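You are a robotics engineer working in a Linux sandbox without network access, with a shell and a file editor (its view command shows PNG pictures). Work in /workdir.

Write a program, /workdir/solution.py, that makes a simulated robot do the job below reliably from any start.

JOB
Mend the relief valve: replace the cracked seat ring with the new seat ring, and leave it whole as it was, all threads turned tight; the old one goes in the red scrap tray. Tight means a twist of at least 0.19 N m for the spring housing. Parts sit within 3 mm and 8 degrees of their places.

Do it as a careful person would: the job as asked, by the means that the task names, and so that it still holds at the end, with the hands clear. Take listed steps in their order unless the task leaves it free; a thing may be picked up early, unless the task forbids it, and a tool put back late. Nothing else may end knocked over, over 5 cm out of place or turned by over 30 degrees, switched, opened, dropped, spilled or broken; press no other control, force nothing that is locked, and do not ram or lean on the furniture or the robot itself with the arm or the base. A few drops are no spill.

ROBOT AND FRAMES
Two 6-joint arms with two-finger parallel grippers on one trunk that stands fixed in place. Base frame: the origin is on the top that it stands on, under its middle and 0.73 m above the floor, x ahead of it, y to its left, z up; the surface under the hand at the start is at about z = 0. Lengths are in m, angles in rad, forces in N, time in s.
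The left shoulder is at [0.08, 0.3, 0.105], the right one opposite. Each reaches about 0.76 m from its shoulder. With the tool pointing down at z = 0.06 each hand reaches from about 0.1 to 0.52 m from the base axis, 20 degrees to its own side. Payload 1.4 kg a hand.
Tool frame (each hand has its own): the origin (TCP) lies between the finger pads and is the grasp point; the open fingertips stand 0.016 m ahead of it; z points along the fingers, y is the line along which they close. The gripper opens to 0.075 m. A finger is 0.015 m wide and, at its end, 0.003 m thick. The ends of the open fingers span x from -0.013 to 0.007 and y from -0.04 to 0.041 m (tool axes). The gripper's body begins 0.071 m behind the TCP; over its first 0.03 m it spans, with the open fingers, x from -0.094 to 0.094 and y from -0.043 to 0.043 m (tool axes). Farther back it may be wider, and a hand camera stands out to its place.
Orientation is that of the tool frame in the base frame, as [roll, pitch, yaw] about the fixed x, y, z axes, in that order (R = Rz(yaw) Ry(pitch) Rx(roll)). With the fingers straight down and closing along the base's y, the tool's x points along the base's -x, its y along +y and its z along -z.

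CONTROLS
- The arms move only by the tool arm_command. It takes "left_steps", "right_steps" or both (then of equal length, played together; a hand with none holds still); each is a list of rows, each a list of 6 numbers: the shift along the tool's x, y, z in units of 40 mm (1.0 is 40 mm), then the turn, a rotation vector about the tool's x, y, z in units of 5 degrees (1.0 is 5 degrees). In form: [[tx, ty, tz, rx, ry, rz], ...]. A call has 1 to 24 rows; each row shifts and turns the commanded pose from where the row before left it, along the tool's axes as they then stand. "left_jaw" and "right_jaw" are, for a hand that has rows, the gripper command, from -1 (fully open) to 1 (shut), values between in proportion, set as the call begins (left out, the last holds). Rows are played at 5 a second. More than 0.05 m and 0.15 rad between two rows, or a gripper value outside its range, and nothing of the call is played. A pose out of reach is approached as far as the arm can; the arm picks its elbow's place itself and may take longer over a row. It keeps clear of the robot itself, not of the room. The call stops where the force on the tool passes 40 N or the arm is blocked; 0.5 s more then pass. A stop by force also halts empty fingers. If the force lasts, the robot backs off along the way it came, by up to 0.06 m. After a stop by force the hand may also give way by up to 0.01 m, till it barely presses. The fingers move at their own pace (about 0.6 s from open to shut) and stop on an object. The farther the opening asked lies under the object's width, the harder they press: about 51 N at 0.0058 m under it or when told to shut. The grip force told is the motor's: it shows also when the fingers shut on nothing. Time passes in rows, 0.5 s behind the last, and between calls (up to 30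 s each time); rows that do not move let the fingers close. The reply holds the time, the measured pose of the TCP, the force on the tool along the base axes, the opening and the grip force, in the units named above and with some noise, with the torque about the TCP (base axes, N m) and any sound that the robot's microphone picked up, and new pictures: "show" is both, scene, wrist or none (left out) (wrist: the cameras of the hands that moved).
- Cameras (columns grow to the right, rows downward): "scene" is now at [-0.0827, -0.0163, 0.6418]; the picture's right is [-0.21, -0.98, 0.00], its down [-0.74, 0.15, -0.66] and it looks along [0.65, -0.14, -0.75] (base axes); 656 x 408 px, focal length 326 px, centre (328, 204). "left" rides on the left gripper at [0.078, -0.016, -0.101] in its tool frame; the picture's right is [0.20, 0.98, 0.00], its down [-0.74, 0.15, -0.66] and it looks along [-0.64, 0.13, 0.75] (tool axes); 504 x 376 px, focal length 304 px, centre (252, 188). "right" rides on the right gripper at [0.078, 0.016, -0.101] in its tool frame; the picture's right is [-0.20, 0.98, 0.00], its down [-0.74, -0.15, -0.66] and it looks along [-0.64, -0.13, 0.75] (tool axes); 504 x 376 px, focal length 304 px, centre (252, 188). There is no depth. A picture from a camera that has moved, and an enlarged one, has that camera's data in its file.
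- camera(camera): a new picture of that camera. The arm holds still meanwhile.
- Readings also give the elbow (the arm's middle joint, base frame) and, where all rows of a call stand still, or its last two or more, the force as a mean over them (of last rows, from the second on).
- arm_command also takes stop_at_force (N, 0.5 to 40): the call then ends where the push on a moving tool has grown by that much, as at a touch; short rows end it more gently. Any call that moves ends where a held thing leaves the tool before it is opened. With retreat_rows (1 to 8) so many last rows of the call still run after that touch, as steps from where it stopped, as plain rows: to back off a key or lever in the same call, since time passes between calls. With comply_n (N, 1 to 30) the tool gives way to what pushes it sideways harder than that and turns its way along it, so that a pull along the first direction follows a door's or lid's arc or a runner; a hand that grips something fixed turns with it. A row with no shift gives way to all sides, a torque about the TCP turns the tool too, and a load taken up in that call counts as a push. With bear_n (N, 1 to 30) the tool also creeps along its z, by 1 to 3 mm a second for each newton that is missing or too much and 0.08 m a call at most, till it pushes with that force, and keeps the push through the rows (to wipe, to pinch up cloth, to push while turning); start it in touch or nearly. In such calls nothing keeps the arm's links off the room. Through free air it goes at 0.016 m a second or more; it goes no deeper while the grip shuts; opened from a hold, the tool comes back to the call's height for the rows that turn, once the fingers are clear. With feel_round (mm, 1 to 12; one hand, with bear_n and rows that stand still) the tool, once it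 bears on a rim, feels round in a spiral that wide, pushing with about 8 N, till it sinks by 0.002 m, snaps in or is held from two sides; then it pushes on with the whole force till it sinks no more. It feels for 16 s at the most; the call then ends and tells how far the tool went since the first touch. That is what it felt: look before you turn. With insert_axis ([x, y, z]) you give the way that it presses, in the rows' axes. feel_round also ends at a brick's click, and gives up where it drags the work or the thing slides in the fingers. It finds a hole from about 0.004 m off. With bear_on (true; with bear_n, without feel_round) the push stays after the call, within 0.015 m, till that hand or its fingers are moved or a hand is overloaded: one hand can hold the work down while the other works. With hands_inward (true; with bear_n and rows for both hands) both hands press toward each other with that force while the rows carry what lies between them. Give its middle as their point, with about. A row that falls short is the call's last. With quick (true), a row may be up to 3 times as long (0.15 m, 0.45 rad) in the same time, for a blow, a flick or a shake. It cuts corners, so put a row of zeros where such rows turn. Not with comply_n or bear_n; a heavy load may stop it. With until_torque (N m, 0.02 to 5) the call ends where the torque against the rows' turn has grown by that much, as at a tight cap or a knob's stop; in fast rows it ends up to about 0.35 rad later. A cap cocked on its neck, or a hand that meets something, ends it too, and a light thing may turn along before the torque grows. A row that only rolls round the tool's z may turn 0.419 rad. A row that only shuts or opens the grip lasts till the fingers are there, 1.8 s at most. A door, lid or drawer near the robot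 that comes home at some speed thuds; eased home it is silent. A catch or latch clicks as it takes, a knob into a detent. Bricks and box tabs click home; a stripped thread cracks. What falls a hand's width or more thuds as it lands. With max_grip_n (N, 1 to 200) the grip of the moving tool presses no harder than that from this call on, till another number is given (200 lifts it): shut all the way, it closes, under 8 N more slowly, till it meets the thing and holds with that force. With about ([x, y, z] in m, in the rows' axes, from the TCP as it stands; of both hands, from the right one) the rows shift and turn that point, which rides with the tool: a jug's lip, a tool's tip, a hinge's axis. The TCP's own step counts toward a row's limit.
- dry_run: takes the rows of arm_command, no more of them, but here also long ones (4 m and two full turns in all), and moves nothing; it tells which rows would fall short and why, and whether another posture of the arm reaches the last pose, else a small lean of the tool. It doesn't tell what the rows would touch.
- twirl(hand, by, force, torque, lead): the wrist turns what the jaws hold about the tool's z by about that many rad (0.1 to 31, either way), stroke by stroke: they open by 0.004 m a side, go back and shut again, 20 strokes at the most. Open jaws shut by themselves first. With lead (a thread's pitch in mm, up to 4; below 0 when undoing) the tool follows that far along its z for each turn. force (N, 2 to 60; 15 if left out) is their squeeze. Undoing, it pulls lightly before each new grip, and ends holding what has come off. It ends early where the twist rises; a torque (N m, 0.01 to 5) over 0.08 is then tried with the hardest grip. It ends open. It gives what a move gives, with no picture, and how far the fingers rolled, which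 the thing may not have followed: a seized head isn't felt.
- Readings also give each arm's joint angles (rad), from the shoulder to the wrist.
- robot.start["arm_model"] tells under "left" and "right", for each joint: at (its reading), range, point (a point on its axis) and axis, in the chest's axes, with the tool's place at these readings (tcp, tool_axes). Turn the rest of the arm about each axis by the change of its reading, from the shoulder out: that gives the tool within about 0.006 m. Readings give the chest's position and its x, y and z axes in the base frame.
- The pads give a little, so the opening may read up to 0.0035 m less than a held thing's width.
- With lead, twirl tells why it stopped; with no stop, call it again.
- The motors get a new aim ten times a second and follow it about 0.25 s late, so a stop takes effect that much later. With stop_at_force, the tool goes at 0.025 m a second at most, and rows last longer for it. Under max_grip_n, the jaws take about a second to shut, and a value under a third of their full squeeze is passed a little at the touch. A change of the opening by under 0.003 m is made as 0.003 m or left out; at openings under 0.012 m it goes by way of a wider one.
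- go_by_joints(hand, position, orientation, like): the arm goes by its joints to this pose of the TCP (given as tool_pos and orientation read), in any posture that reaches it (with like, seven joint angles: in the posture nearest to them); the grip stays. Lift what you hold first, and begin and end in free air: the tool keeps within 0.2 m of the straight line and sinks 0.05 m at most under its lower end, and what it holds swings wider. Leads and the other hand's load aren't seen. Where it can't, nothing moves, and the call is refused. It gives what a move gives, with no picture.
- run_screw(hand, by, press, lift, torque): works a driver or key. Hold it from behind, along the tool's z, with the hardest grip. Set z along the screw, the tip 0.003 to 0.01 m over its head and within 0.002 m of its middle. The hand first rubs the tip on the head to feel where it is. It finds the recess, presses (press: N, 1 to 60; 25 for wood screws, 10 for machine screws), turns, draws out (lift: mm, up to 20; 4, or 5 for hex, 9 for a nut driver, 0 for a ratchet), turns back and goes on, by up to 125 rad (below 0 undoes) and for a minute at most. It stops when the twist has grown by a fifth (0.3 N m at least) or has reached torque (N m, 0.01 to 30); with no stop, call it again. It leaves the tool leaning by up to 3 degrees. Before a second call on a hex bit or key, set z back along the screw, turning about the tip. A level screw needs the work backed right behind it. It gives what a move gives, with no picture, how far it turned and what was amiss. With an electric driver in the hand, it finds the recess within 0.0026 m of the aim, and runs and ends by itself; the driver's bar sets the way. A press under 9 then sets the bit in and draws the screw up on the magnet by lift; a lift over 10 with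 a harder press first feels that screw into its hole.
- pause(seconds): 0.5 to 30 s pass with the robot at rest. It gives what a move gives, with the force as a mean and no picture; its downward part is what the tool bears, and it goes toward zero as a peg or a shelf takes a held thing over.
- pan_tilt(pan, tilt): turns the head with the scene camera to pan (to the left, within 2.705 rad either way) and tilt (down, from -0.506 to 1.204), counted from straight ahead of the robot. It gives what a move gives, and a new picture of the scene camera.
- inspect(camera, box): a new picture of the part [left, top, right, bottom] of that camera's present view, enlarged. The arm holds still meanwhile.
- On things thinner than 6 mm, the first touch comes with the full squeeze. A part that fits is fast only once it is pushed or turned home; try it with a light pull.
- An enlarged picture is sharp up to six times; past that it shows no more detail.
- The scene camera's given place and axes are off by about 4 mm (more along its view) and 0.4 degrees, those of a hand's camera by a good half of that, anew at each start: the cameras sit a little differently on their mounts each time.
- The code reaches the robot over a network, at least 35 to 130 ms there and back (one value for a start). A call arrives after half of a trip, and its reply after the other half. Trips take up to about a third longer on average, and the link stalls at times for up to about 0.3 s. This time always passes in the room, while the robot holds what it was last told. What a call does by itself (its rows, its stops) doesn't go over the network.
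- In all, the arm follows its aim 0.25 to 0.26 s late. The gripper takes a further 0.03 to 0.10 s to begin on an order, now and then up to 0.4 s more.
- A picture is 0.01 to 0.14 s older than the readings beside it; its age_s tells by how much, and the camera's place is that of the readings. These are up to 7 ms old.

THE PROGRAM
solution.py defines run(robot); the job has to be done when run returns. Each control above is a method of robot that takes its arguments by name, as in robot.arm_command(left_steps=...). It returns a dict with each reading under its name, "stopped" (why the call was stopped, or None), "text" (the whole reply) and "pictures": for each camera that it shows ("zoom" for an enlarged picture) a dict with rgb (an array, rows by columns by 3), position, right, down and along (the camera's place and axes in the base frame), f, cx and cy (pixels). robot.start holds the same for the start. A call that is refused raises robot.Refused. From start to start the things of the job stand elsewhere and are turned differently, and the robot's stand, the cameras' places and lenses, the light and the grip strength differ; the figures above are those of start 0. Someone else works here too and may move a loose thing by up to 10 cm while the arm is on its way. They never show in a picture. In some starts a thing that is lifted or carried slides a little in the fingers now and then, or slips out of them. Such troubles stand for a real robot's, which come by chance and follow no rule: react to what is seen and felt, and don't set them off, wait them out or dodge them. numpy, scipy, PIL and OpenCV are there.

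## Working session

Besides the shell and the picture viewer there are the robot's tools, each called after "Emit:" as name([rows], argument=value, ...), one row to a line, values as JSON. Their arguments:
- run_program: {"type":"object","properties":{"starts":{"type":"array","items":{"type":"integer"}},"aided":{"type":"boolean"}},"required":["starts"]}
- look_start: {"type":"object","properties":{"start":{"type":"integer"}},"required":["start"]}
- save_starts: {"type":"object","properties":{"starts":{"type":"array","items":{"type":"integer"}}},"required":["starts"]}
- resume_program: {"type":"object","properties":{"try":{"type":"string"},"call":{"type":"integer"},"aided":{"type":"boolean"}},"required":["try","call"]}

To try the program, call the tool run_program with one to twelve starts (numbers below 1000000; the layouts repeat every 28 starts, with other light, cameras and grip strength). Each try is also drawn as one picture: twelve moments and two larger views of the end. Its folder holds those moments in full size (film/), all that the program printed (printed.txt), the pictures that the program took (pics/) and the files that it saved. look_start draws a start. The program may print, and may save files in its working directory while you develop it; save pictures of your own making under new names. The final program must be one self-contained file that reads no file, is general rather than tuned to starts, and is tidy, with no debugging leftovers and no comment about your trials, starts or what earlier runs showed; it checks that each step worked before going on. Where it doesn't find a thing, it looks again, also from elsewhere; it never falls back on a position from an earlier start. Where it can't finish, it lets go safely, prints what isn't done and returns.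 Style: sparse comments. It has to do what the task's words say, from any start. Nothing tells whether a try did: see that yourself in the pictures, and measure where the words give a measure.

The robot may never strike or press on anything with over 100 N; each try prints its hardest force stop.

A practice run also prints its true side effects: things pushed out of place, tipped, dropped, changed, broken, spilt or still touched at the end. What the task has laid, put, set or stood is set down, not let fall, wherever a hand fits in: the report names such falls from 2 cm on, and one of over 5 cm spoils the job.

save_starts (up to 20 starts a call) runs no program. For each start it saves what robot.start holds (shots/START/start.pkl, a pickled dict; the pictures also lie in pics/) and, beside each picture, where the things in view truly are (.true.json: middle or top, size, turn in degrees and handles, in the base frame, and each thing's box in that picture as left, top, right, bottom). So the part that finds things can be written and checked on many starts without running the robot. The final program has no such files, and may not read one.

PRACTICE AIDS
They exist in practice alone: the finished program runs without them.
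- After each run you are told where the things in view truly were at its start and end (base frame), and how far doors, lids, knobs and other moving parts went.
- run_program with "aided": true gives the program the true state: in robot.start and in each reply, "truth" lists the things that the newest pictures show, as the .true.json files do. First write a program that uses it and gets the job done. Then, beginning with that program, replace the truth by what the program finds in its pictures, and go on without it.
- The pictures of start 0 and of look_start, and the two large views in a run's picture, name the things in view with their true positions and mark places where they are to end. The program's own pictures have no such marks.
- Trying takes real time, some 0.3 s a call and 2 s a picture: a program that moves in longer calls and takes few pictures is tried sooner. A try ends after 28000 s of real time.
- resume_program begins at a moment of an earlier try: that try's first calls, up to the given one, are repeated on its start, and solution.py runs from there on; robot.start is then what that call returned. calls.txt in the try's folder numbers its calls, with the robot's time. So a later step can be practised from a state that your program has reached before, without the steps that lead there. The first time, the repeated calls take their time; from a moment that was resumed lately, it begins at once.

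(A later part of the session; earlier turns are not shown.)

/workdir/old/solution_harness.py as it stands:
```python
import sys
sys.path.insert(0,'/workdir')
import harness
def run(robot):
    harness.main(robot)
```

```bash
cd /workdir && cat motion.py harness.py build.py solution.py solution_harness.py
```

```text
from collections import namedtuple
from contextlib import suppress
from itertools import islice, product

import cv2
import numpy as np
from numpy.linalg import inv, norm
from scipy.ndimage import distance_transform_edt, gaussian_filter
from scipy.spatial import ConvexHull
from scipy.spatial.transform import Rotation

UP = np.array([0.0, 0.0, 1.0])


class Trouble(Exception):
    pass


def rot(v):
    return cv2.Rodrigues(np.asarray(v, float))[0]


def frame(p, R=np.eye(3)):
    T = np.eye(4)
    T[:3, :3], T[:3, 3] = R, p
    return T


def apply(T, points):
    return np.asarray(points) @ T[:3, :3].T + T[:3, 3]


def twist(A, B):
    return np.r_[B[:3, 3] - A[:3, 3], Rotation.from_matrix(B[:3, :3] @ A[:3, :3].T).as_rotvec()]


def nudged(T, step):
    step = np.r_[step, np.zeros(6 - len(step))]
    return frame(T[:3, 3] + step[:3], rot(step[3:]) @ T[:3, :3])


def raised(T, by):
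    return nudged(T, by * UP)


def turned(T, angle, about):
    about = np.r_[about[:2], 0]
    return frame(about, rot(angle * UP)) @ frame(-about) @ T


def tool(point, heading, lean, at=(0, 0, 0)):
    """Tool pose that leans toward the heading and has its own point `at` on the given point."""
    return frame(point, rot([0, 0, heading]) @ rot([0, -lean, 0]) @ np.diag([-1.0, 1.0, -1.0])) @ frame(-np.array(at))


class Arm:
    """Kinematics with a model of the readings' errors, and moves that allow for sag and friction."""
    JOINTS = [0, 1, 3, 4, 5, 6]
    STIFFNESS = np.array([80.0, 80.0, 80.0, 10.0, 10.0, 10.0])
    ROW_UNITS, RESOLUTION = np.repeat([0.04, np.radians(5)], 3), np.repeat([1e-4, np.radians(0.01)], 3)
    DRAG, REACH_DRAG = np.array([4.3, 2.0, 9.5, 9.0, 7.3, 5.7]) * 1e-3, np.eye(6)[1] * 0.027

    def __init__(self, robot, name):
        self.robot, self.name = robot, name
        model, chest = robot.start["arm_model"][name], np.array(robot.start["chest position"])
        self.zero, self.limits, self.points, self.axes = (
            np.array(model[k])[self.JOINTS] for k in ("at", "range", "point", "axis"))
        self.points = self.points + chest
        self.axes /= norm(self.axes, axis=1)[:, None]
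        self.home = frame(model["tcp"] + chest, Rotation.from_matrix(np.transpose(model["tool_axes"])).as_matrix())
        self.base = self.points[0, :2]
        self.offsets, self.shift, self.load = np.zeros(6), np.zeros(3), 0.0
        self.read(robot.start)
        self.aim = self.chain(self.q)[0]

    def read(self, reply):
        self.reply = reply
        R = Rotation.from_euler("xyz", reply[self.name + "_orientation"]).as_matrix()
        self.q = np.array(reply[self.name + "_joint angles"])[self.JOINTS]
        self.agree(frame(reply[self.name + "_tool_pos"], R))
        self.opening = reply[self.name + "_opening"]

    def agree(self, told):
        """Sharpens the joint angles with a reading of the tool's pose."""
        T, J = self.chain(self.q)
        weighted = J.T * np.repeat([100.0, 6.0], 3)
        self.q = self.q + np.linalg.solve(weighted @ J + np.eye(6), weighted @ twist(T, told))

    def chain(self, q):
        R, t, axes, points = np.eye(3), np.zeros(3), [], []
        for axis, point, angle in zip(self.axes, self.points, q - self.zero):
            axes.append(R @ axis)
            points.append(R @ point + t)
            R = R @ rot(axis * angle)
            t = points[-1] - R @ point
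        T = frame(t, R) @ self.home
        return T, np.vstack([np.cross(axes, T[:3, 3] - points).T, np.transpose(axes)])

    def forward(self, q):
        T, J = self.chain(q + self.offsets)
        return frame(self.shift) @ T, J

    @property
    def pose(self):
        return self.forward(self.q)[0]

    def solve(self, T, q=None):
        """Joint angles for a pose, and their distance from the nearest joint limit."""
        if q is None:
            q = self.zero + np.eye(6)[0] * self.axes[0, 2] * self.bearing(T[:3, 3])
        for _ in range(25):
            now, J = self.forward(q)
            miss = twist(now, T)
            if np.abs(miss).max() < 1e-5:
                return q, min((q - self.limits[:, 0]).min(), (self.limits[:, 1] - q).min())
            step = np.linalg.solve(J.T @ J + 1e-6 * np.eye(6), J.T @ miss)
            q = q + step * min(1.0, 0.5 / np.abs(step).max())
        return q, -1.0

    def bearing(self, p):
        return np.arctan2(p[1] - self.base[1], p[0] - self.base[0])

    def reachable(self, T):
        """The pose, leant outward as far as the arm needs to get there."""
        bearing = self.bearing(T[:3, 3])
        for lean in np.arange(8) * 0.08:
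            leant = nudged(T, [0, 0, 0, lean * np.sin(bearing), -lean * np.cos(bearing), 0])
            if self.solve(leant)[1] > 0.04:
                break
        return leant

    def play(self, rows, jaw=None, **options):
        if jaw is not None:
            options[self.name + "_jaw"] = float(np.clip(1 - jaw / 0.0375, -1, 1))
        for first in range(0, len(rows), 24):
            self.read(self.robot.arm_command(**{self.name + "_steps": rows[first:first + 24]}, **options))
            if self.reply["stopped"]:
                self.aim = self.chain(self.q)[0]
                return False
        return True

    def send(self, aims, **options):
        """Sets the motors' aim to one posture after another, in whole steps of the robot's resolution."""
        rows = []
        for T in (self.chain(aim)[0] for aim in aims):
            step = twist(self.aim, T)
            for left in range(int(max(norm(step[:3]) / 0.048, norm(step[3:]) / 0.148)) + 1, 0, -1):
                step = (twist(self.aim, T).reshape(2, 3) @ self.aim[:3, :3]).ravel() / left
                step = np.rint(step / self.RESOLUTION) * self.RESOLUTION
                self.aim = self.aim @ frame(step[:3], rot(step[3:]))
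                rows.append((step / self.ROW_UNITS).round(6).tolist())
        return self.play(rows, **options)

    def lead(self, q, way):
        """How far the motors' aim has to lie past a posture to move each joint its way, or (0) to rest."""
        lever = self.chain(q)[1][2]
        return self.load * lever / self.STIFFNESS + way * (self.DRAG + np.abs(lever[1]) * self.REACH_DRAG)

    def follow(self, path, **options):
        q, way, aims = self.q, np.zeros(6), []
        for posture in path:
            moving = np.abs(posture - q) > 7e-4
            way, q = np.where(moving, np.sign(posture - q), way), np.where(moving, posture, q)
            aims.append(q + self.lead(q, way))
        return self.send(aims, **options)

    def rest(self):
        self.follow([self.q])

    def route(self, goals, step, turn):
        """Postures through the goals; the way curves round the arm's base."""
        path, T = [self.q], self.pose
        for goal in goals:
            swing = self.bearing(goal[:3, 3]) - self.bearing(T[:3, 3])
            way, whole = twist(T, turned(goal, -swing, self.base)), twist(T, goal)
            n = int(max(norm(whole[:3]) / step, norm(whole[3:]) / turn)) + 1
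            for s in np.arange(1, n + 1) / n:
                q, margin = self.solve(turned(nudged(T, way * s), swing * s, self.base), path[-1])
                if margin < -0.15:
                    raise Trouble(f"the {self.name} arm cannot reach where it has to go")
                path.append(np.clip(q, self.limits[:, 0] + 0.015, self.limits[:, 1] - 0.015))
            T = goal
        return path[1:]

    def move(self, *goals, step=0.025, turn=0.1, **options):
        return self.follow(self.route(goals, step, turn), **options)

    def settle(self, goal, within=0.001):
        for _ in range(4):
            miss = twist(self.pose, goal)
            if norm(miss[:3]) < within and norm(miss[3:]) < 10 * within:
                break
            self.move(goal)

    def point_slopes(self, at):
        T, J = self.forward(self.q)
        return J[:3] + np.cross(J[3:].T, T[:3, :3] @ at).T

    def inch(self, at, target, within=0.0004):
        """Brings a point of the tool to a target with shoulder and wrist alone; friction holds the other joints."""
        joints, push, rest = [1, 3, 4], np.zeros(6), self.q
        for _ in range(14):
            slopes, turn = self.point_slopes(at)[:, joints], np.zeros(6)
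            miss = target - apply(self.pose, at)
            need = np.linalg.solve(slopes, miss)
            turn[joints] = need * (np.abs(need) * norm(slopes, axis=0) > within * np.array([3, 1, 1]))
            if norm(miss[:2]) < within and abs(miss[2]) < 3 * within or not turn.any():
                break
            before, way = self.q, np.sign(turn)
            rest = np.where(np.isin(range(6), joints), before, rest)
            if not self.send([rest + 0.8 * turn + self.lead(before, way) + push]):
                break
            push[joints] += 0.4 * (0.8 * turn - (self.q - before))[joints]

    def sink(self, at, depth, **options):
        """Lowers a point of the tool with the shoulder alone."""
        step = -np.eye(6)[1] * depth / self.point_slopes(at)[2, 1]
        rows = int(abs(depth) / 0.004) + 1
        return self.follow([self.q + step * (i + 1) / rows for i in range(rows)], **options)

    def stir(self, at, radius, depth):
        """Leads a point of the tool round a spiral with the wrist, while the shoulder presses it down."""
        slopes, shares = self.point_slopes(at), np.linspace(0, 1, 24)
        spiral = radius * np.minimum(0.3 + shares, 1) * np.array([np.cos(6 * np.pi * shares), np.sin(6 * np.pi * shares)])
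        path = np.tile(self.q - np.eye(6)[1] * depth / slopes[2, 1], (len(shares), 1))
        path[:, 3:5] += np.linalg.solve(slopes[:2, 3:5], spiral).T
        return self.follow(path)

    def jaws(self, opening, force=200):
        self.play([[0.0] * 6] * (6 if opening == 0 else 2), jaw=opening, max_grip_n=force)
import sys,pickle,os,time,json,traceback,builtins
import numpy as np,cv2
import motion,vision,job
from vd import draw
np.set_printoptions(precision=2,suppress=True,linewidth=170)
class Proxy:
    def __init__(s,robot,start=None):
        s._r=robot;s.n=0;s.start=start or robot.start;s.Refused=robot.Refused;s.t=0;s.truth={}
    def __getattr__(s,k):
        f=getattr(s._r,k)
        def g(**kw):
            r=f(**kw);s.n+=1;s.t=r.get('time',s.t);s.last=r
            for t in r.get('truth',[]) or []: s.truth[t['name']]=t
            if r.get('stopped'): log('  STOP',k,r['stopped'])
            for l in r['text'].split('\n'):
                if 'sound' in l.lower() or 'heard' in l.lower(): log('  SOUND',l[:200])
            return r
        return g
R=None;LOG=None;MOT=[]
def log(*a):
    LOG.write('[%d %.0f] '%(R.n,R.t)+' '.join(str(x) for x in a)+'\n');LOG.flush()
def instrument():
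    fit0=vision.fit;cnt=[0]
    def fit(view,shape,pose,spread,blockers=()):
        out=fit0(view,shape,pose,spread,blockers)
        who=sys._getframe(1).f_code.co_name
        if who=='<genexpr>':
            who=sys._getframe(3).f_code.co_name
            if out[1]<0.6: return out
        if who=='sight': who=sys._getframe(2).f_code.co_name+'.s'
        d=motion.twist(pose,out[0])*1e3;cnt[0]+=1
        log('  fit%03d'%cnt[0],who,'sup %.2f'%out[1],d.round(1))
        try: cv2.imwrite('ov/%03d.jpg'%cnt[0],draw(view,[(shape,out[0],blockers)],2,'%d %s %.2f'%(cnt[0],who,out[1])))
        except Exception as e: log('draw',e)
        pickle.dump(([(view.pose,view.f,view.centre)],pose,spread,out[0],R.n),open('ov/%03d.pkl'%cnt[0],'wb'))
        return out
    vision.fit=job.fit=fit
    play0=motion.Arm.play
    def play(s,rows,jaw=None,**o):
        q0=s.q.copy()
        ok=play0(s,rows,jaw,**o)
        r=s.reply;h=s.name;f=sys._getframe(1);kind=f.f_code.co_name
        if kind=='send': f=sys._getframe(2);kind=f.f_code.co_name
        qa=s.q.copy()
        for _ in range(4):
            T,Jm=s.chain(qa);qa=qa+np.linalg.solve(Jm,motion.twist(T,s.aim))
        MOT.append(dict(h=h,n=R.n,q0=q0,aims=[qa],q=s.q.copy(),free=(None if kind=='jaws' else kind=='follow'),op=s.opening,grip=r[h+'_grip_force'],F=r[h+'_ft_force'],M=r[h+'_moment'],pose=s.pose,want=f.f_locals.get('q',s.q) if kind=='follow' else s.q))
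        return ok
    motion.Arm.play=play
    job.print=log;vision.print=log
def droppers(plan):
    """plan: list of [step, part name, rise]; lets the part fall once when the hand has risen that far"""
    play0=motion.Arm.play;low={}
    def play(s,rows,jaw=None,**o):
        d=next((d for d in plan if s.part and d[0]==STEP[0] and d[1]==s.part.name),None)
        if not s.part: low.pop(s.name,None)
        if d is None or jaw is not None: return play0(s,rows,jaw,**o)
        z0=low.setdefault(s.name,s.pose[2,3]);T=s.pose
        for i,r in enumerate(rows):
            T=T@motion.frame(np.array(r[:3])*0.04,motion.rot(np.radians(5)*np.array(r[3:])))
            if (d[2](np.linalg.norm(T[:2,3]-JJ[0].valve[:2,3]),T[2,3]-z0) if callable(d[2]) else T[2,3]-z0>d[2]):
                if not play0(s,rows[:i+1],None,**o): return False
                plan.remove(d);log('DROP',d[:2],'at',s.carried[:3,3]*1e3)
                play0(s,[[0.]*6]*(3 if len(d)<4 else 1),s.opening+0.005);play0(s,[[0.]*6]*3,0)
                s.reply['stopped']='the held thing left the tool';s.aim=s.chain(s.q)[0]
                return False
        return play0(s,rows,jaw,**o)
    motion.Arm.play=play
STEP=[''];JJ=[]
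def snap(J,name): J.turn_head(*J.gaze);cv2.imwrite(name+'.jpg',J.scene(vision.around(J.valve,0.16,0,0.08)).rgb[:,:,::-1].astype(np.uint8))
def seed(robot): return np.random.default_rng(int(np.asarray(robot.start['pictures']['scene']['rgb'],np.int64).sum()))
class OldPart(tuple):
    def __new__(c,*a): return tuple.__new__(c,a)
    name=property(lambda s:s[0])
class U(pickle.Unpickler):
    def find_class(s,m,n): return OldPart if n=='Part' else super().find_class(m,n)
def load(d,name):
    J,n=U(open('/workdir/runs/%s/cp_%s.pkl'%(d,name),'rb')).load()
    if not hasattr(J,'handled'):
        J.handled={job.CASE.name,job.OLD.name};J.plate=(np.abs((vision.Bench.PLACES-J.valve[:2,3])@J.valve[:2,:2])<[0.045,0.06]).all(-1)
    return J,n
def save(J,name):
    for o in (J,*J.hands): o.robot=None
    pickle.dump((J,R.n),open('cp_%s.pkl'%name,'wb'))
    for o in (J,*J.hands): o.robot=R
def main(robot,resume=None,until=None,extra=None,resync=False,drops=None,tolerate=()):
    global R,LOG
    os.makedirs('ov',exist_ok=True);LOG=open('log.txt','w');R=Proxy(robot);instrument()
    if drops: droppers(drops)
    steps=[f.__name__ for f,_ in job.STEPS]
    if resume:
        d,name=resume;J,R.n=load(d,name)
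        P={p.name:p for p in (job.CASE,job.POPPET,job.OLD,job.NEW)};J.fitted=[P[p.name] for p in J.fitted]
        for h in J.hands: h.part=h.part and P[h.part.name]
        for o in (J,*J.hands): o.robot=R
        steps=steps[steps.index(name)+1:] if name in steps else []
        if resync:
            for h in J.hands: h.read(robot.start);h.aim=h.chain(h.q)[0] if h.name in resync else h.aim
    else: J=job.Repair(R)
    JJ.append(J)
    try:
        for st in steps:
            if until=='': break
            log('==',st);STEP[0]=st
            try: getattr(J,st)()
            except motion.Trouble as err:
                if st not in tolerate: raise
                log('TOLERATED',err);print(st,err);snap(J,st)
                if J.main.part: J.release(J.main,0)
                J.stand_by(J.main)
            save(J,st)
            if st==until: break
        if extra: extra(J,R,log)
    except Exception as err:
        log(traceback.format_exc());print(traceback.format_exc().strip().split('\n')[-1])
        if isinstance(err,(motion.Trouble,robot.Refused)) and STEP[0]!='prepare':
            save(J,'failed');log('== give_up');J.give_up()
            snap(J,'end')
    for h in J.hands: log(h.name,'offsets',h.offsets*1e3,'shift',h.shift*1e3)
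    log('end');pickle.dump(MOT,open('mot.pkl','wb'))
import re,sys
out=[]
for f in ('motion.py','vision.py','job.py'):
    s=open(f).read()
    s=re.sub(r'^from (motion|vision) import \*\n+','',s,flags=re.M)
    s=''.join(l for l in s.splitlines(True) if not l.rstrip().endswith('#D'))
    out.append(s.strip('\n'))
open(sys.argv[1] if len(sys.argv)>1 else 'final.py','w').write('\n\n\n'.join(out)+'\n')
import sys; sys.path.insert(0,'/workdir')
import harness
def run(robot):
    g=harness.seed(robot);a,b=g.uniform(0.025,0.04),g.uniform(0.035,0.05)
    if g.random()<0.5:
        harness.main(robot,until='remove_poppet',drops=[['remove_poppet','poppet and spring',g.uniform(0.016,0.05)]+[1]*int(g.random()<0.5)])
    else:
        harness.main(robot,until='fit_new_ring',tolerate=['scrap_old_ring'],drops=[['scrap_old_ring','cracked seat ring',lambda d,z:d>a],['fit_new_ring','new seat ring',lambda d,z:d<b]])
import sys; sys.path.insert(0,'/workdir')
import harness
def run(robot): harness.main(robot)
```

```bash
cd /workdir && cat vision.py
```

```text
from motion import *

ANY, MAT, BRASS, RED, WHITE, DARK, BLUE = range(7)
CUES = np.array([[0, 0, 0], [-1, 1, 0], [0.3, 0.3, -0.7], [0.8, -0.8, 0], [0.5, -0.5, 0.6],
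                 [-0.2, -0.2, -0.2], [-0.7, 0, 0.7]], np.float32)


class View:
    def __init__(self, picture):
        axes = np.column_stack([picture[k] for k in ("right", "down", "along")])
        self.pose = frame(picture["position"], Rotation.from_matrix(axes).as_matrix())
        self.f, self.centre = picture["f"], np.array([picture["cx"], picture["cy"]]) - 0.5
        self.rgb = np.asarray(picture["rgb"], np.float32)
        self.size = np.array(self.rgb.shape[1::-1])

    @property
    def eye(self):
        return self.pose[:3, 3]

    def project(self, points):
        local = (points - self.eye) @ self.pose[:3, :3]
        return self.centre + self.f * local[..., :2] / np.maximum(local[..., 2:], 1e-3)

    def hit(self, pixels, z):
        xy = (np.asarray(pixels, float) - self.centre) / self.f
        rays = np.concatenate([xy, np.ones_like(xy[..., :1])], -1) @ self.pose[:3, :3].T
        return self.eye + rays * (z - self.eye[2]) / np.minimum(rays[..., 2:], -1e-3)

    def shows(self, pixels, margin=2):
        return ((pixels >= margin) & (pixels <= self.size - 1 - margin)).all(-1)


def hidden(points, eye, solids):
    """Which points a stack of coaxial cylinders (radius, low, high) hides from the eye."""
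    out = np.zeros(len(points), bool)
    ray = eye - points
    for radius, low, high in solids:
        ends = (np.array([low + 2e-4, high - 2e-4]) - points[:, 2:]) / (ray[:, 2:] + 1e-9)
        first, last = np.clip(ends.min(1), 0, 1), np.clip(ends.max(1), 0, 1)
        nearest = np.clip(-(points[:, :2] * ray[:, :2]).sum(1) / (ray[:, :2] ** 2).sum(1), first, last)
        gap = np.linalg.norm(points[:, :2] + nearest[:, None] * ray[:, :2], axis=1)
        out |= (last > first) & (gap < radius - 2e-4)
    return out


class Shape:
    """A turned part as seen: its edges as points, tangents, inward directions and colour cues."""

    def __init__(self, solids=(), walls=(), rims=(), lines=None):
        self.solids, self.walls, self.rims, self.lines = list(solids), list(walls), list(rims), lines

    def topped(self, other, z):
        return Shape(self.solids + [(r, a + z, b + z) for r, a, b in other.solids],
                     self.walls + [(r, a + z, b + z, cue) for r, a, b, cue in other.walls],
                     self.rims + [(r, a + z, *rest) for r, a, *rest in other.rims], self.lines)

    def either_way(self, height):
        """The shape as seen from the end that is nearer to the eye."""
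        def lines(eye):
            flip, lift = (np.ones(3), 0) if eye[2] > height / 2 else (np.array([1, 1, -1]), height * UP)
            points, tangents, inward, cues = self.edges(eye * flip + lift)
            yield points * flip + lift, tangents * flip, inward * flip, cues
        return Shape(self.solids, lines=lines)

    def edges(self, eye):
        parts = list(self.lines(eye)) if self.lines else []
        facing, distance = np.arctan2(eye[1], eye[0]), np.hypot(*eye[:2])
        for radius, low, high, cue in self.walls:
            for side in (-1, 1):
                angle = facing + side * np.arccos(min(radius / distance, 1.0))
                out = np.array([np.cos(angle), np.sin(angle), 0])
                heights = np.linspace(low, high, int((high - low) / 0.0015) + 3)[1:-1, None]
                parts.append((radius * out + heights * UP, UP, -out, cue))
        for radius, z, inward, span, cue in self.rims:
            angles = facing + np.radians(np.linspace(*span, int(radius * (span[1] - span[0]) / 0.09) + 2))
            out = np.column_stack([np.cos(angles), np.sin(angles), 0 * angles])
            parts.append((radius * out + z * UP, np.cross(UP, out), inward[0] * out + inward[1] * UP, cue))
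        points, tangents, inward = (np.vstack([np.broadcast_to(p[k], p[0].shape) for p in parts]) for k in range(3))
        cues = np.concatenate([np.full(len(p[0]), p[3]) for p in parts])
        seen = ~hidden(points, eye, self.solids)
        return points[seen], tangents[seen], inward[seen], cues[seen]


def plate_outline(eye):
    half, bevel = np.array([0.045, 0.06, 0.006]) - PLATE_BEVEL, PLATE_BEVEL
    for axis in (0, 1):
        for side in (-1, 1):
            out, along = side * np.eye(3)[axis], np.eye(3)[1 - axis]
            near = eye @ out > half[axis] + bevel
            core = half[axis] * out + (0.006 + (-1 if near else 1) * half[2]) * UP
            normal = np.cross(along, eye - core)
            normal *= np.sign(normal @ (out - UP if near else out + UP)) / np.linalg.norm(normal)
            spots = np.linspace(-1, 1, 40)[:, None] * (half[1 - axis] - 0.003)
            yield core + bevel * normal + spots * along, along, normal, MAT


PLATE_BEVEL = 0.002
NEAR, ALL, FAR = (-75, 75), (-178, 178), (95, 265)
IN, OUT, ABOVE, BELOW = (-1, 0), (1, 0), (0, 1), (0, -1)


class Outline:
    """The edges of a shape at a pose, as one view should show them."""

    def __init__(self, view, shape, pose, blockers=()):
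        inverse = np.linalg.inv(pose)
        points, tangents, inward, cues = shape.edges(apply(inverse, view.eye))
        points, tangents, inward = apply(pose, points), tangents @ pose[:3, :3].T, inward @ pose[:3, :3].T
        pixels = view.project(points)
        keep = view.shows(pixels)
        for blocker in blockers:
            keep &= ~blocker(points, view.eye)
        points, tangents, inward, self.cues, self.pixels = (a[keep] for a in (points, tangents, inward, cues, pixels))
        slopes = np.stack([view.project(points + 1e-5 * e) - self.pixels for e in np.eye(3)], -1) / 1e-5
        along = np.einsum("nij,nj->ni", slopes, tangents)
        self.along = along / (np.linalg.norm(along, axis=1, keepdims=True) + 1e-9)
        across = self.along[:, ::-1] * [1, -1]
        self.across = across * np.where(np.einsum("ni,nij,nj->n", across, slopes, inward) < 0, -1, 1)[:, None]
        lever = points - pose[:3, 3]
        self.shift, self.slide = (np.hstack([g, np.cross(lever, g)]) for g in (
            np.einsum("ni,nij->nj", d, slopes) for d in (self.across, self.along)))
        self.view = view

    def response(self, cell, reach, width):
        """Edge strength on a small grid round each point; the first axis runs across the edge."""
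        rgb = cv2.GaussianBlur(self.view.rgb, (0, 0), max(0.6 * cell, 0.7))
        a, b = np.arange(-reach - 1, reach + 2) * cell, np.arange(-width, width + 1) * cell
        at = (self.pixels[:, None, None] + a[:, None, None] * self.across[:, None, None]
              + b[:, None] * self.along[:, None, None]).astype(np.float32)
        flat = at.reshape(len(at), -1, 2)
        patch = cv2.remap(rgb, flat, None, cv2.INTER_LINEAR, borderMode=cv2.BORDER_REPLICATE).reshape(*at.shape[:3], 3)
        step = (patch[:, 2:] - patch[:, :-2]) * (110 / self.view.rgb.mean())
        signed = np.maximum(np.einsum("nabc,nc->nab", step, CUES[self.cues]), 0)
        return np.where((self.cues == ANY)[:, None, None], 0.4 * np.linalg.norm(step, axis=-1), signed)


def search(view, shape, pose, spread, blockers=()):
    """Rough pose, from random trials within the spread (a matrix of twists, one a column)."""
    rng = np.random.default_rng(0)
    for scale in (1.0, 0.35):
        outline = Outline(view, shape, pose, blockers)
        if len(outline.cues) < 12:
            break
        shift, slide = outline.shift @ spread * scale, outline.slide @ spread * scale
        cell = max(np.median(np.sqrt((shift ** 2 + slide ** 2).sum(1))) * 2.4 / 22, 0.8)
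        strength = outline.response(cell, 22, 22)
        strength = strength / (strength + 12) * np.where(outline.cues == ANY, 0.4, 1.0)[:, None, None]
        index = np.arange(len(shift))[:, None]
        trials = rng.normal(size=(spread.shape[1], 4000))
        for blur, jitter in ((1.6, 0.25), (1.2, 0.15), (0.8, 0.08), (0.5, 0.04), (0.5, 0)):
            field = gaussian_filter(strength, (0, blur, 0))
            a, b = (np.clip(np.rint(g @ trials / cell).astype(int) + 22, 0, 44) for g in (shift, slide))
            score = field[index, a, b].mean(0) - 0.003 * (trials ** 2).sum(0)
            best = trials[:, np.argsort(-score)[:40]]
            trials = np.hstack([best, np.repeat(best, 40, 1) + jitter * rng.normal(size=(len(best), 1600))])
        pose = nudged(pose, spread @ best[:, 0] * scale)
    return pose


def refine(view, shape, pose, prior, spread, blockers=()):
    """Pose fitted to the nearest edges, and the share of the outline that lies on one."""
    unspread = np.linalg.pinv(spread)
    for widths in ((2.5, 1.8), (1.5, 1.0), (1.0, 0.8, 0.8)):
        outline = Outline(view, shape, pose, blockers)
        if len(outline.cues) < 12:
            return pose, 0.0, None
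        strength, shift = outline.response(1.0, 8, 1).mean(2), outline.shift @ spread
        before, peak, after = strength[:, :-2], strength[:, 1:-1], strength[:, 2:]
        spots = np.arange(-7, 8) + np.clip(0.5 * (after - before) / np.maximum(2 * peak - before - after, 1e-6), -0.5, 0.5)
        worth = (peak > before) * (peak >= after) * peak ** 2 / (peak ** 2 + 25)
        strayed = unspread @ twist(prior, pose)
        step = np.zeros(spread.shape[1])
        for width in widths:
            for _ in range(3):
                pull = worth * np.exp(-0.5 * ((spots - (shift @ step)[:, None]) / width) ** 2)
                weight = pull.sum(1) / (pull.sum(1) + 0.15)
                goal = (pull * spots).sum(1) / (pull.sum(1) + 1e-9)
                pulled = shift.T * weight / 2.0 ** 2
                step = np.linalg.solve(pulled @ shift + np.eye(len(step)), pulled @ goal - strayed)
        pose = nudged(pose, spread @ step)
    return pose, float((pull.sum(1) > 0.2).mean()), (outline.shift.T * weight / 2.0 ** 2) @ outline.shift


def loose(shift, tilt=0.0, turn=0.0):
    sizes = np.r_[np.broadcast_to(shift, 3), tilt, tilt, turn]
    return np.diag(sizes)[:, sizes > 0]


def fit(view, shape, pose, spread, blockers=()):
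    return refine(view, shape, search(view, shape, pose, spread, blockers), pose, spread, blockers)


def ring_shape(cue):
    return Shape(solids=[(0.0124, 0, 0.0115)], walls=[(0.01255, 0.001, 0.011, cue)],
                 rims=[(0.01255, 0.0007, ABOVE, NEAR, cue), (0.0123, 0.012, IN, FAR, cue),
                       (0.0072, 0.012, OUT, NEAR, ANY), (0.0066, 0.0117, OUT, FAR, ANY)])


BODY = Shape(solids=[(0.0212, 0.012, 0.049)], walls=[(0.0213, 0.040, 0.049, BRASS)], lines=plate_outline)
BOSS = BODY.topped(Shape(solids=[(0.016, 0.05, 0.062)], walls=[(0.01696, 0.052, 0.060, ANY)],
                         rims=[(0.02144, 0.04927, ABOVE, NEAR, ANY), (0.01665, 0.05, ABOVE, NEAR, ANY),
                               (0.01613, 0.062, IN, ALL, ANY)]), 0)
HOUSING = Shape(solids=[(0.0212, 0, 0.012), (0.0203, 0.012, 0.067), (0.022, 0.067, 0.087)],
                walls=[(0.0213, 0.001, 0.011, BRASS), (0.0204, 0.018, 0.029, BRASS), (0.0207, 0.032, 0.051, RED),
                       (0.0204, 0.054, 0.061, BRASS), (0.0222, 0.069, 0.086, BRASS)],
                rims=[(0.0207, 0.0306, ABOVE, NEAR, RED), (0.0207, 0.0524, BELOW, NEAR, RED),
                      (0.020, 0.0913, IN, (115, 245), BRASS)])
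TOPPLED = HOUSING.topped(Shape(rims=[(0.0213, 0.0003, ABOVE, NEAR, BRASS), (0.0213, 0.0003, IN, FAR, BRASS),
                                     (0.0200, 0.0913, BELOW, NEAR, BRASS)]), 0)
STACK = Shape(solids=[(0.0139, 0, 0.0064), (0.0128, 0.007, 0.0124), (0.011, 0.013, 0.048), (0.0128, 0.048, 0.054),
                      (0.0066, 0.054, 0.0625)],
              walls=[(0.014, 0.0005, 0.006, ANY), (0.0129, 0.0075, 0.012, BRASS), (0.0129, 0.048, 0.054, DARK),
                     (0.00675, 0.054, 0.0625, DARK)],
              rims=[(0.014, -0.0002, ABOVE, NEAR, ANY), (0.014, 0.0064, BELOW, NEAR, ANY),
                    (0.0129, 0.00704, ABOVE, NEAR, BRASS), (0.0129, 0.0124, BELOW, NEAR, ANY)])
NEW_RING, OLD_RING = ring_shape(WHITE), ring_shape(ANY)
PLATE, SHOULDER, SEAT, SEAT_TOP, THREAD_START, LABEL = 0.012, 0.05, 0.062, 0.074, 0.056, 0.0415
CLOSED = BODY.topped(HOUSING, SHOULDER)

FINGER_EDGES = np.array([[[5, 0, 15.7], [-4.8, 0, 15.2]], [[-5.5, 0, 14.8], [-13.5, 0, 6.5]],
                         [[5.6, 3, 15.5], [5.55, 5.5, 1.8]], [[5.55, 5.5, 1.8], [3.8, 8.5, -7.1]]]) / 1000


def finger_shape(opening):
    def lines(eye):
        for side in (-1, 1):
            for k, (a, b) in enumerate((FINGER_EDGES + [0, opening / 2, 0]) * [1, side, 1]):
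                yield np.linspace(a, b, 14)[1:-1], b - a, np.array([0, side if k < 2 else -side, 0]), DARK
    return Shape(lines=lines)


FINGER_HULL = np.array([[5, 0, 16], [-5, 0, 15.5], [5.6, 3, 16], [-5, 3, 15.5], [14, 3, -62], [14, 25, -62],
                        [-55, 0, -40], [-55, 0, -62], [-30, 25, -62]]) / 1000
PALM = np.array([[x, y, z] for x in (-0.05, 0.018) for y in (-0.08, 0.08) for z in (-0.09, -0.071)])


def convex_blocker(corners):
    planes = ConvexHull(corners).equations

    def blocks(points, eye):
        height, slope = points @ planes[:, :3].T + planes[:, 3], (eye - points) @ planes[:, :3].T + 1e-12
        cross = -height / slope
        return np.where(slope < 0, cross, 0).max(1) < np.where(slope > 0, cross, 1).min(1)
    return blocks


def shape_blocker(shape, pose):
    return lambda points, eye: hidden(apply(inv(pose), points), apply(inv(pose), eye), shape.solids)


def around(pose, radius, low, high):
    return apply(pose, [[radius * np.cos(a), radius * np.sin(a), z] for a in np.arange(8) * np.pi / 4 for z in (low, high)])


def take(robot, camera, lens, points=None):
    """A picture, enlarged round the given points."""
    if points is None:
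        return View(robot.camera(camera=camera)["pictures"][camera])
    pixels = lens.project(points)
    low, high = np.clip(pixels.min(0), 0, lens.size), np.clip(pixels.max(0), 0, lens.size)
    size = lens.size * max(((high - low) / lens.size).max(), 1 / 6)
    low = np.clip((low + high - size) / 2, 0, lens.size - size)
    high = low + size
    return View(robot.inspect(camera=camera, box=[int(v) for v in (*low, *high)])["pictures"]["zoom"])


class Hand(Arm):
    """An arm with its camera; each sight of the valve corrects the model of the arm."""

    def __init__(self, robot, name):
        super().__init__(robot, name)
        self.lens = View(robot.start["pictures"][name])
        self.mount = self.camera = inv(self.pose) @ self.lens.pose
        self.doubt = np.diag(np.r_[[0.03] * 6, 0.005, 0.005, 0.002] ** 2)
        self.sighted, self.part, self.held = self.q, None, None

    @property
    def carried(self):
        return self.pose @ self.held

    def holds(self):
        return abs(self.opening - self.part.width) < self.part.play

    def look(self, points=None):
        self.lens.pose = self.pose @ self.camera
        view = take(self.robot, self.name, self.lens, points)
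        self.agree(view.pose @ inv(self.mount))
        view.pose = self.pose @ self.camera
        return view

    def fingers(self):
        hull = FINGER_HULL + [0, self.opening / 2, 0]
        return [convex_blocker(apply(self.pose, corners)) for corners in (hull, hull * [1, -1, 1], PALM)]

    def find_fingers(self):
        reach = self.opening / 2 + 0.015
        view = self.look(apply(self.pose, [[0.008, y, z] for y in (-reach, reach) for z in (-0.015, 0.028)]))
        seen, support, _ = fit(view, finger_shape(self.opening), self.pose, loose(0.003))
        if support > 0.6:
            self.camera = inv(seen) @ view.pose
        return support > 0.6

    def slopes(self, point):
        T, J = self.forward(self.q)
        return np.vstack([np.hstack([J[:3] + np.cross(J[3:].T, point - T[:3, 3]).T, np.eye(3)]), np.pad(J[3:], ((0, 0), (0, 3)))])

    def sight(self, view, shape, pose, blockers=()):
        """Corrects the arm's model, and the view with it, from a thing whose pose is known."""
        drift = 0.002 + 0.004 * min(np.abs(self.q - self.sighted).max(), 1.0)
        doubt = self.doubt + np.diag(np.r_[[drift] * 6, [0.0005] * 3] ** 2)
        G = self.slopes(pose[:3, 3])
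        seen, support, knowledge = fit(view, shape, pose, np.linalg.cholesky(G @ doubt @ G.T), [*self.fingers(), *blockers])
        if support < 0.55:
            return False
        true = pose @ inv(seen) @ self.pose
        H = self.slopes(true[:3, 3])
        for _ in range(3):
            step = doubt @ H.T @ np.linalg.solve(H @ doubt @ H.T, twist(self.pose, true))
            self.offsets, self.shift = self.offsets + step[:6], self.shift + step[6:]
        self.doubt, self.sighted = inv(inv(doubt) + G.T @ knowledge @ G), self.q
        view.pose = self.pose @ self.camera
        return True


class Bench:
    """One view of the table, sorted by colour and laid out flat."""
    CELL, CORNER = 0.002, np.array([-0.02, -0.62])
    PLACES = np.stack(np.mgrid[:360, :700], -1) * CELL + CORNER

    def __init__(self, view):
        self.view = view
        rgb = cv2.GaussianBlur(view.rgb, (0, 0), 0.8) + 6
        green = (rgb[..., 1] > 1.07 * rgb[..., 0]) & (rgb[..., 1] > 1.04 * rgb[..., 2]) & (rgb[..., 1] > 50)
        tone = np.log(rgb / (np.median(rgb[green], 0) if green.mean() > 0.01 else rgb.mean() * np.array([0.9, 1.1, 0.92])))
        light = tone[..., 1]
        warm, cool = tone[..., 0] - light, tone[..., 2] - light
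        self.mat = (np.abs(warm) < 0.075) & (np.abs(cool) < 0.09) & (light > -0.9) & (light < 0.35)
        self.red = (warm > 0.75) & (cool > -0.35)
        self.ruddy = (warm > 0.55) & (cool > -0.45)
        self.brass = (warm > 0.1) & (cool < -0.25)
        self.pale = (warm > 0.09) & (warm < 0.35) & (cool > -0.1) & (light > -0.1)
        self.blue = cool - warm > 0.45
        self.black = (rgb.max(-1) < 0.5 * rgb.mean()) & ~self.blue
        self.brown = (warm > 0.35) & (warm < 0.8) & (cool > -0.3) & (light < -0.25)

    def flat(self, mask, z, nearer=0.0):
        toward = self.view.eye[:2] - self.PLACES
        places = self.PLACES + nearer * toward / (norm(toward, axis=-1, keepdims=True) + 1e-9)
        pixels = self.view.project(np.dstack([places, np.full(places.shape[:2], z)]))
        return cv2.remap(mask.astype(np.float32), pixels.astype(np.float32), None, cv2.INTER_LINEAR)

    def share(self, layer, inner, outer):
        n = int(outer / self.CELL)
        distance = np.hypot(*np.mgrid[-n:n + 1, -n:n + 1]) * self.CELL
        kernel = ((distance >= inner) & (distance <= outer)).astype(np.float32)
        return cv2.filter2D(layer, -1, kernel / kernel.sum())

    def peaks(self, score, least, z):
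        for _ in range(4):
            best = np.unravel_index(score.argmax(), score.shape)
            if score[best] < least:
                return
            yield frame([*self.PLACES[best], z])
            score = score * (norm(self.PLACES - self.PLACES[best], axis=-1) > 0.03)

    def housings(self, z):
        foot, top = (self.flat(self.brass, z + height) for height in (0.008, 0.088))
        cap = np.maximum(self.share(top, 0.008, 0.02) - self.share(top, 0.028, 0.04), 0)
        label = self.share(self.flat(self.ruddy, z + LABEL, 0.02), 0, 0.008)
        return self.peaks(self.share(foot, 0, 0.014) * cap * (0.3 + label), 0.03, z)

    def labels(self):
        red, brass = self.flat(self.ruddy, 0.035), self.flat(self.brass, 0.035)
        between = self.share(brass, 0.016, 0.034) - self.share(brass, 0.06, 0.07)
        return self.peaks(self.share(red, 0, 0.012) * np.clip(between, 0, 0.4), 0.03, 0)

    def rings(self, colour, ground, z=0.0, within=True):
        ring, ground = self.flat(colour, z + 0.009), self.flat(ground, z + 0.006)
        score = self.share(ring, 0.006, 0.013) - self.share(ring, 0.02, 0.026)
        return self.peaks(score * self.share(ground, 0.02, 0.03) * within, 0.1, z)

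    def springs(self):
        return self.peaks(self.share(self.flat(self.blue, 0.035), 0, 0.014), 0.3, 0.005)

    def tray(self):
        red = self.flat(self.red, 0.035) * self.flat(self.red, 0.002)
        evidence = red - np.maximum(self.flat(self.mat, 0.035), self.flat(self.mat, 0.002))
        grid, best = np.stack(np.mgrid[-42:43, -42:43], -1) * self.CELL, (0.25, None)
        for yaw in np.arange(18) * np.pi / 18:
            kernel = (np.abs(grid @ rot(yaw * UP)[:2, :2]) < [0.065, 0.05]).all(-1).astype(np.float32)
            score = cv2.filter2D(evidence, -1, kernel / kernel.sum())
            if score.max() > best[0]:
                best = score.max(), frame([*self.PLACES[score > score.max() - 0.005].mean(0), 0], rot(yaw * UP))
        return best[1]
```

```bash
cd /workdir && grep -v '^\[.*\]   fit' runs/047_start38/log.txt | sed -n '/== fit_new_ring/,$p' | cut -c1-170 | head -120
```

```text
[173 288] == fit_new_ring
[178 291] choose [0.4  0.02 0.  ] swing -0.60 lean 0.30 merit 1.4
[194 309] held [ 1.06  0.1  19.19] axis [-0.3  -0.01 -0.96] op 24.2
[196 310] held [ 1.16  0.15 19.06] axis [-0.3  -0.01 -0.96] op 24.2
[196 310] lift risen 15.9 slid [ 0.1   0.05 -0.14 -0.45 -0.28  0.28] op 24.2
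[196 310] choose [ 0.32 -0.02  0.06] swing 0.00 lean 0.30 merit 3.0
[198 314] DROP ['fit_new_ring', 'new seat ring'] at [353.85  -3.7  125.24]
[199 315]   SOUND heard: thud
[201 320] the new seat ring slipped out of the fingers
[215 329] choose [0.45 0.05 0.  ] swing -0.40 lean 0.45 merit -0.2
[239 354] held [10.54  0.52 23.46] axis [-0.45 -0.03 -0.89] op 23.6
[241 355] held [10.66  0.53 23.27] axis [-0.45 -0.03 -0.89] op 23.6
[241 355] lift risen 18.5 slid [ 0.12  0.01 -0.19  1.11 -0.45  0.11] op 23.6
[241 355] choose [ 0.32 -0.02  0.06] swing 0.00 lean 0.47 merit 3.0
[245 360] held [10.77  0.5  23.15] axis [-0.45 -0.03 -0.89] op 23.6
[249 362] held [10.94  0.57 22.42] axis [-0.43 -0.03 -0.9 ] op 23.6
[249 362] miss [-1.02  2.25  4.99]
[258 368] held [10.86  0.62 22.42] axis [-0.43 -0.03 -0.9 ] op 23.6
[258 368] miss [0.47 1.11 1.18]
[270 376] held [10.9   0.64 22.39] axis [-0.43 -0.03 -0.9 ] op 23.6
[270 376] miss [0.98 0.65 1.3 ]
[276 380] held [10.96  0.61 22.3 ] axis [-0.43 -0.03 -0.9 ] op 23.6
[276 380] miss [0.23 1.07 1.4 ]
[289 390] held [10.91  0.62 22.33] axis [-0.43 -0.03 -0.9 ] op 23.6
[289 390] down 0 [0.62 2.27 5.13]
[292 395] held [10.9   0.55 22.57] axis [-0.47 -0.03 -0.88] op 23.6
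[292 395] down 0.0025 [1.21 2.93 4.23]
[295 397] held [10.93  0.56 22.71] axis [-0.49 -0.03 -0.87] op 23.6
[295 397] miss [-1.46  5.79  8.04]
[304 402] held [11.18  0.57 22.3 ] axis [-0.49 -0.03 -0.87] op 23.6
[304 402] miss [ 0.99 -0.66  0.44]
[320 414] held [11.35  0.58 22.04] axis [-0.49 -0.03 -0.87] op 23.6
[320 414] miss [-0.07  1.22  2.13]
[331 421] held [11.38  0.6  21.98] axis [-0.49 -0.03 -0.87] op 23.6
[331 421] miss [ 1.05 -0.07  1.48]
[343 430] held [11.44  0.56 21.89] axis [-0.5  -0.03 -0.87] op 23.6
[343 430] down 0 [0.04 2.19 4.39]
[346 436] held [11.59  0.48 21.83] axis [-0.54 -0.02 -0.84] op 23.6
[346 436] down 0.003 [0.92 2.41 3.46]
[349 437] held [11.58  0.55 21.34] axis [-0.54 -0.02 -0.84] op 23.6
[349 437] miss [-2.36  3.23  9.37]
[364 448] held [11.77  0.56 21.04] axis [-0.53 -0.02 -0.85] op 23.6
[364 448] miss [ 0.79 -0.39  1.2 ]
[375 455] held [11.84  0.48 21.29] axis [-0.55 -0.02 -0.84] op 23.6
[375 455] miss [-0.06  1.45  1.65]
[386 463] held [11.85  0.5  21.09] axis [-0.54 -0.01 -0.84] op 23.6
[386 463] miss [0.25 0.68 1.37]
[389 464] held [12.05  0.42 21.36] axis [-0.59 -0.02 -0.81] op 23.6
[389 464] down 0 [0.52 1.35 3.24]
[392 470] held [12.41  0.42 21.  ] axis [-0.63 -0.02 -0.78] op 23.6
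[392 470] down 0.0035 [0.79 0.93 2.63]
[395 472] held [12.12  0.57 20.86] axis [-0.61 -0.02 -0.79] op 23.6
[395 472] miss [-3.11  3.95  8.97]
[404 477] held [12.23  0.53 20.58] axis [-0.61 -0.02 -0.79] op 23.6
[404 477] miss [ 0.5  -0.62 -0.91]
[407 479] held [12.44  0.45 20.31] axis [-0.62 -0.01 -0.78] op 23.6
[407 479] down 0 [-0.01  1.17  3.88]
[410 485] held [12.16  0.34 19.67] axis [-0.63 -0.01 -0.78] op 23.6
[410 485] down 0.004 [0.55 1.35 3.88]
[410 485] Traceback (most recent call last):
  File "/workdir/harness.py", line 105, in main
    try: getattr(J,st)()
         ~~~~~~~~~~~~~^^
  File "/workdir/job.py", line 798, in fit_new_ring
    self.transfer(self.main, NEW, self.seat)
    ~~~~~~~~~~~~~^^^^^^^^^^^^^^^^^^^^^^^^^^^
  File "/workdir/job.py", line 502, in transfer
    return put(hand)
  File "/workdir/job.py", line 777, in seat
    self.let_down(hand, foot, 0.0085, 0.0008, self.watch_seat)
    ~~~~~~~~~~~~~^^^^^^^^^^^^^^^^^^^^^^^^^^^^^^^^^^^^^^^^^^^^^
  File "/workdir/job.py", line 541, in let_down
    raise Trouble(f"the {hand.part.name} does not go into its place")
motion.Trouble: the new seat ring does not go into its place

[410 485] == give_up
[410 485] choose [0.16 0.05 0.  ] swing 1.00 lean 0.68 merit 0.2
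[410 485] choose [0.15 0.09 0.  ] swing 1.00 lean 0.68 merit 2.5
[410 485] choose [0.12 0.06 0.  ] swing 1.20 lean 0.68 merit 2.4
[410 485] choose [ 0.33 -0.26  0.  ] swing 0.00 lean 0.68 merit 2.5
[410 485] choose [0.11 0.1  0.  ] swing 1.20 lean 0.68 merit 2.5
[410 485] choose [ 0.37 -0.27  0.  ] swing 0.20 lean 0.68 merit 2.5
[414 492] held [13.42  0.47 19.58] axis [-0.71 -0.01 -0.71] op 23.6
[424 508] choose [0.16 0.05 0.  ] swing 0.20 lean 0.60 merit 2.8
[424 508] choose [0.12 0.04 0.  ] swing -0.40 lean 0.60 merit 2.8
[424 508] choose [0.2  0.02 0.  ] swing 0.00 lean 0.60 merit 2.6
[424 508] choose [ 0.03 -0.12  0.  ] swing -0.60 lean 0.60 merit -0.7
[424 508] choose [0.12 0.   0.  ] swing -0.40 lean 0.60 merit 0.7
[424 508] choose [ 0.22 -0.02  0.  ] swing -0.40 lean 0.60 merit -0.9
[427 513] held [-0.32 -0.21  7.8 ] axis [-0.57 -0.01 -0.82] op 27.0
[438 527] left offsets [-14.2   11.01  -2.74  27.19 -14.91 -21.32] shift [-5.8  -1.91  0.09]
[438 527] right offsets [  3.54  -8.01  14.6  -13.37   4.9    7.08] shift [-8.24 -4.98 -0.26]
[438 527] end
```

```bash
cd /workdir && sed -n '/== remove_poppet/,$p' runs/047_start41/log.txt | cut -c1-170 | head -120
```

```text
[89 198] == remove_poppet
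[90 200] choose [ 0.33 -0.02  0.07] swing 0.00 lean 0.60 merit 3.0
[93 204]   fit016 see_seated.s sup 0.93 [-0.1 -0.3  0.3 -0.   4.   3.5]
[93 204]   fit017 see_seated sup 0.87 [ 0.2 -0.1 -0.1 -1.7 -3.8  0. ]
[93 204] seated [ 0.16 -0.14 -0.08 -1.68 -3.83  0.05] True
[94 204]   fit018 sight_boss.s sup 0.91 [0.6 0.5 0.4 0.8 0.1 1.8]
[96 206]   fit019 sight_boss.s sup 0.87 [ 0.1 -0.1 -0.  -1.1  0.   1.5]
[100 210]   fit020 sight_boss.s sup 0.91 [-1.2 -0.5  0.1 -0.1  1.  -2.6]
[101 210]   fit021 see_held sup 0.88 [ 0.2 -0.3  0.1 -6.7 -7.4  0. ]
[101 210] held [-0.38  0.55  8.66] axis [-0.55 -0.   -0.83] op 27.1
[103 212]   fit022 see_held sup 0.85 [ 0.1  0.1 -0.  -7.3 -3.7 -0. ]
[103 212] held [-0.72  0.54  8.89] axis [-0.55 -0.   -0.84] op 27.1
[103 212] lift risen 10.7 slid [-0.35 -0.01  0.24  0.26 -8.75  1.17] op 27.1
[105 214]   fit023 see_held sup 0.85 [-0.2  0.5 -0.1 -3.9 -2.9 -0. ]
[105 214] held [-0.72  0.6   8.76] axis [-0.54 -0.   -0.84] op 27.1
[106 215] DROP ['remove_poppet', 'poppet and spring'] at [329.36 -18.25 130.4 ]
[109 220] the poppet and spring slipped out of the fingers
[113 227] choose [ 0.33 -0.02  0.07] swing 0.00 lean 0.60 merit 3.0
[117 232]   fit024 see_seated.s sup 0.91 [ 1.9  1.3 -0.   1.7 -1.2  4. ]
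[117 232]   fit025 see_seated sup 0.61 [  0.4  -0.3   4.8 125.5 118.7   0.6]
[117 232] seated [  0.36  -0.33   4.78 125.49 118.65   0.55] True
[118 232]   fit026 sight_boss.s sup 0.91 [-0.1 -0.2  0.1 -0.1  0.6 -0.3]
[120 234]   fit027 sight_boss.s sup 0.90 [-0.9  0.1 -0.5  0.6  0.6 -1.1]
[131 244]   fit028 sight_boss.s sup 0.90 [-1.6 -1.9  0.9 -2.6 -0.5 -4.8]
[132 244]   fit029 see_held sup 0.39 [-0.2 -0.6  0.6 29.3 10.3 -0.1]
[132 244]   fit030 see_held sup 0.99 [ -1.9   3.2  12.7 276.4 214.6  -3.8]
[132 244] held [ 2.89 -0.1   5.2 ] axis [-0.81 -0.01 -0.59] op 27.1
[134 246]   fit031 see_held sup 0.97 [-0.3  0.2  0.1 -1.1 -3.4 -0.7]
[134 246] held [2.98 0.   5.01] axis [-0.81 -0.02 -0.59] op 27.1
[134 246] lift risen 16.4 slid [ 0.09  0.1  -0.19 -2.85 -3.83  3.08] op 27.1
[136 248]   fit032 see_held sup 0.98 [ 0.1  0.1 -0.2 -3.  -2.   0.1]
[136 248] held [2.79 0.08 5.14] axis [-0.8  -0.02 -0.59] op 27.1
[137 252] left offsets [  0.36   6.11  -3.05   1.71  46.12 -12.9 ] shift [-1.59 -5.32 -0.52]
[137 252] right offsets [ 16.02   9.99  -1.69  29.15  39.54 -60.35] shift [ 7.52 -0.6   0.86]
[137 252] end
```

```bash
cd /workdir && awk '/^\[2[0-4][0-9] /' runs/047_start38/log.txt | cut -c1-170 | head -40; sed -n 215,242p runs/047_start38/calls.txt | cut -c1-200
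```

```text
[201 320] the new seat ring slipped out of the fingers
[206 325]   fit042 find sup 0.31 [-3.5 -2.2 -0.   0.   0.   0. ]
[207 325]   fit043 find sup 0.28 [-2.5  1.8 -0.1  0.   0.   0. ]
[208 325]   fit044 find sup 0.96 [-0.5 -1.3 -0.4  0.   0.   0. ]
[211 327]   fit045 find sup 0.33 [-2.3 -1.7 -0.2  0.   0.   0. ]
[212 327]   fit046 find sup 0.28 [-2.4  1.6 -0.1  0.   0.   0. ]
[213 327]   fit047 find sup 0.96 [-0.5 -1.3 -0.4  0.   0.   0. ]
[215 329] choose [0.45 0.05 0.  ] swing -0.40 lean 0.45 merit -0.2
[218 335]   fit048 close_in sup 0.94 [2.9 0.8 1.8 0.  0.  0. ]
[220 337]   fit049 close_in sup 0.88 [-0.8  0.6 -0.9  0.   0.   0. ]
[222 338]   fit050 close_in sup 0.89 [-0.3  0.2  0.2  0.   0.   0. ]
[239 354]   fit051 see_held sup 0.98 [ -0.5   0.3   0.6   4.2 -14.7   0.5]
[239 354] held [10.54  0.52 23.46] axis [-0.45 -0.03 -0.89] op 23.6
[241 355]   fit052 see_held sup 0.79 [-0.3  0.2  0.2 -0.  -0.4  0. ]
[241 355] held [10.66  0.53 23.27] axis [-0.45 -0.03 -0.89] op 23.6
[241 355] lift risen 18.5 slid [ 0.12  0.01 -0.19  1.11 -0.45  0.11] op 23.6
[241 355] choose [ 0.32 -0.02  0.06] swing 0.00 lean 0.47 merit 3.0
[245 360]   fit053 see_held sup 0.70 [-0.1  0.5  0.  -4.4  3.2  0. ]
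[245 360]   fit054 see_held sup 0.59 [ -0.5   0.2   9.4  54.1 -55.8  -0.5]
[245 360] held [10.77  0.5  23.15] axis [-0.45 -0.03 -0.89] op 23.6
[246 360]   fit055 sight_boss.s sup 0.93 [ 0.5 -0.5 -0.2 -1.   1.1 -2.8]
[248 362]   fit056 sight_boss.s sup 0.92 [-1.1  1.2  0.3 -0.8 -0.6  4.2]
[249 362]   fit057 see_held sup 0.63 [ -0.5  -0.2   0.7  15.6 -15.6   0.2]
[249 362]   fit058 see_held sup 0.61 [ -0.8  -0.5   9.2  29.8 -32.3   0.4]
[249 362] held [10.94  0.57 22.42] axis [-0.43 -0.03 -0.9 ] op 23.6
[249 362] miss [-1.02  2.25  4.99]
215 329.2 s pan_tilt
216 333.7 s arm_command
217 334.8 s arm_command
218 334.9 s inspect
219 336.8 s arm_command
220 336.8 s inspect
221 338.3 s arm_command
222 338.4 s inspect
223 339.2 s arm_command
224 340.0 s arm_command
225 340.8 s arm_command
226 341.6 s arm_command
227 342.3 s arm_command
228 343.1 s arm_command
229 343.9 s arm_command
230 344.9 s arm_command
231 345.6 s arm_command
232 346.4 s arm_command
233 347.2 s arm_command
234 347.9 s arm_command
235 348.7 s arm_command
236 349.5 s arm_command
237 350.4 s arm_command
238 353.6 s arm_command
239 353.6 s inspect
240 355.3 s arm_command
241 355.3 s inspect
242 357.0 s arm_command
```

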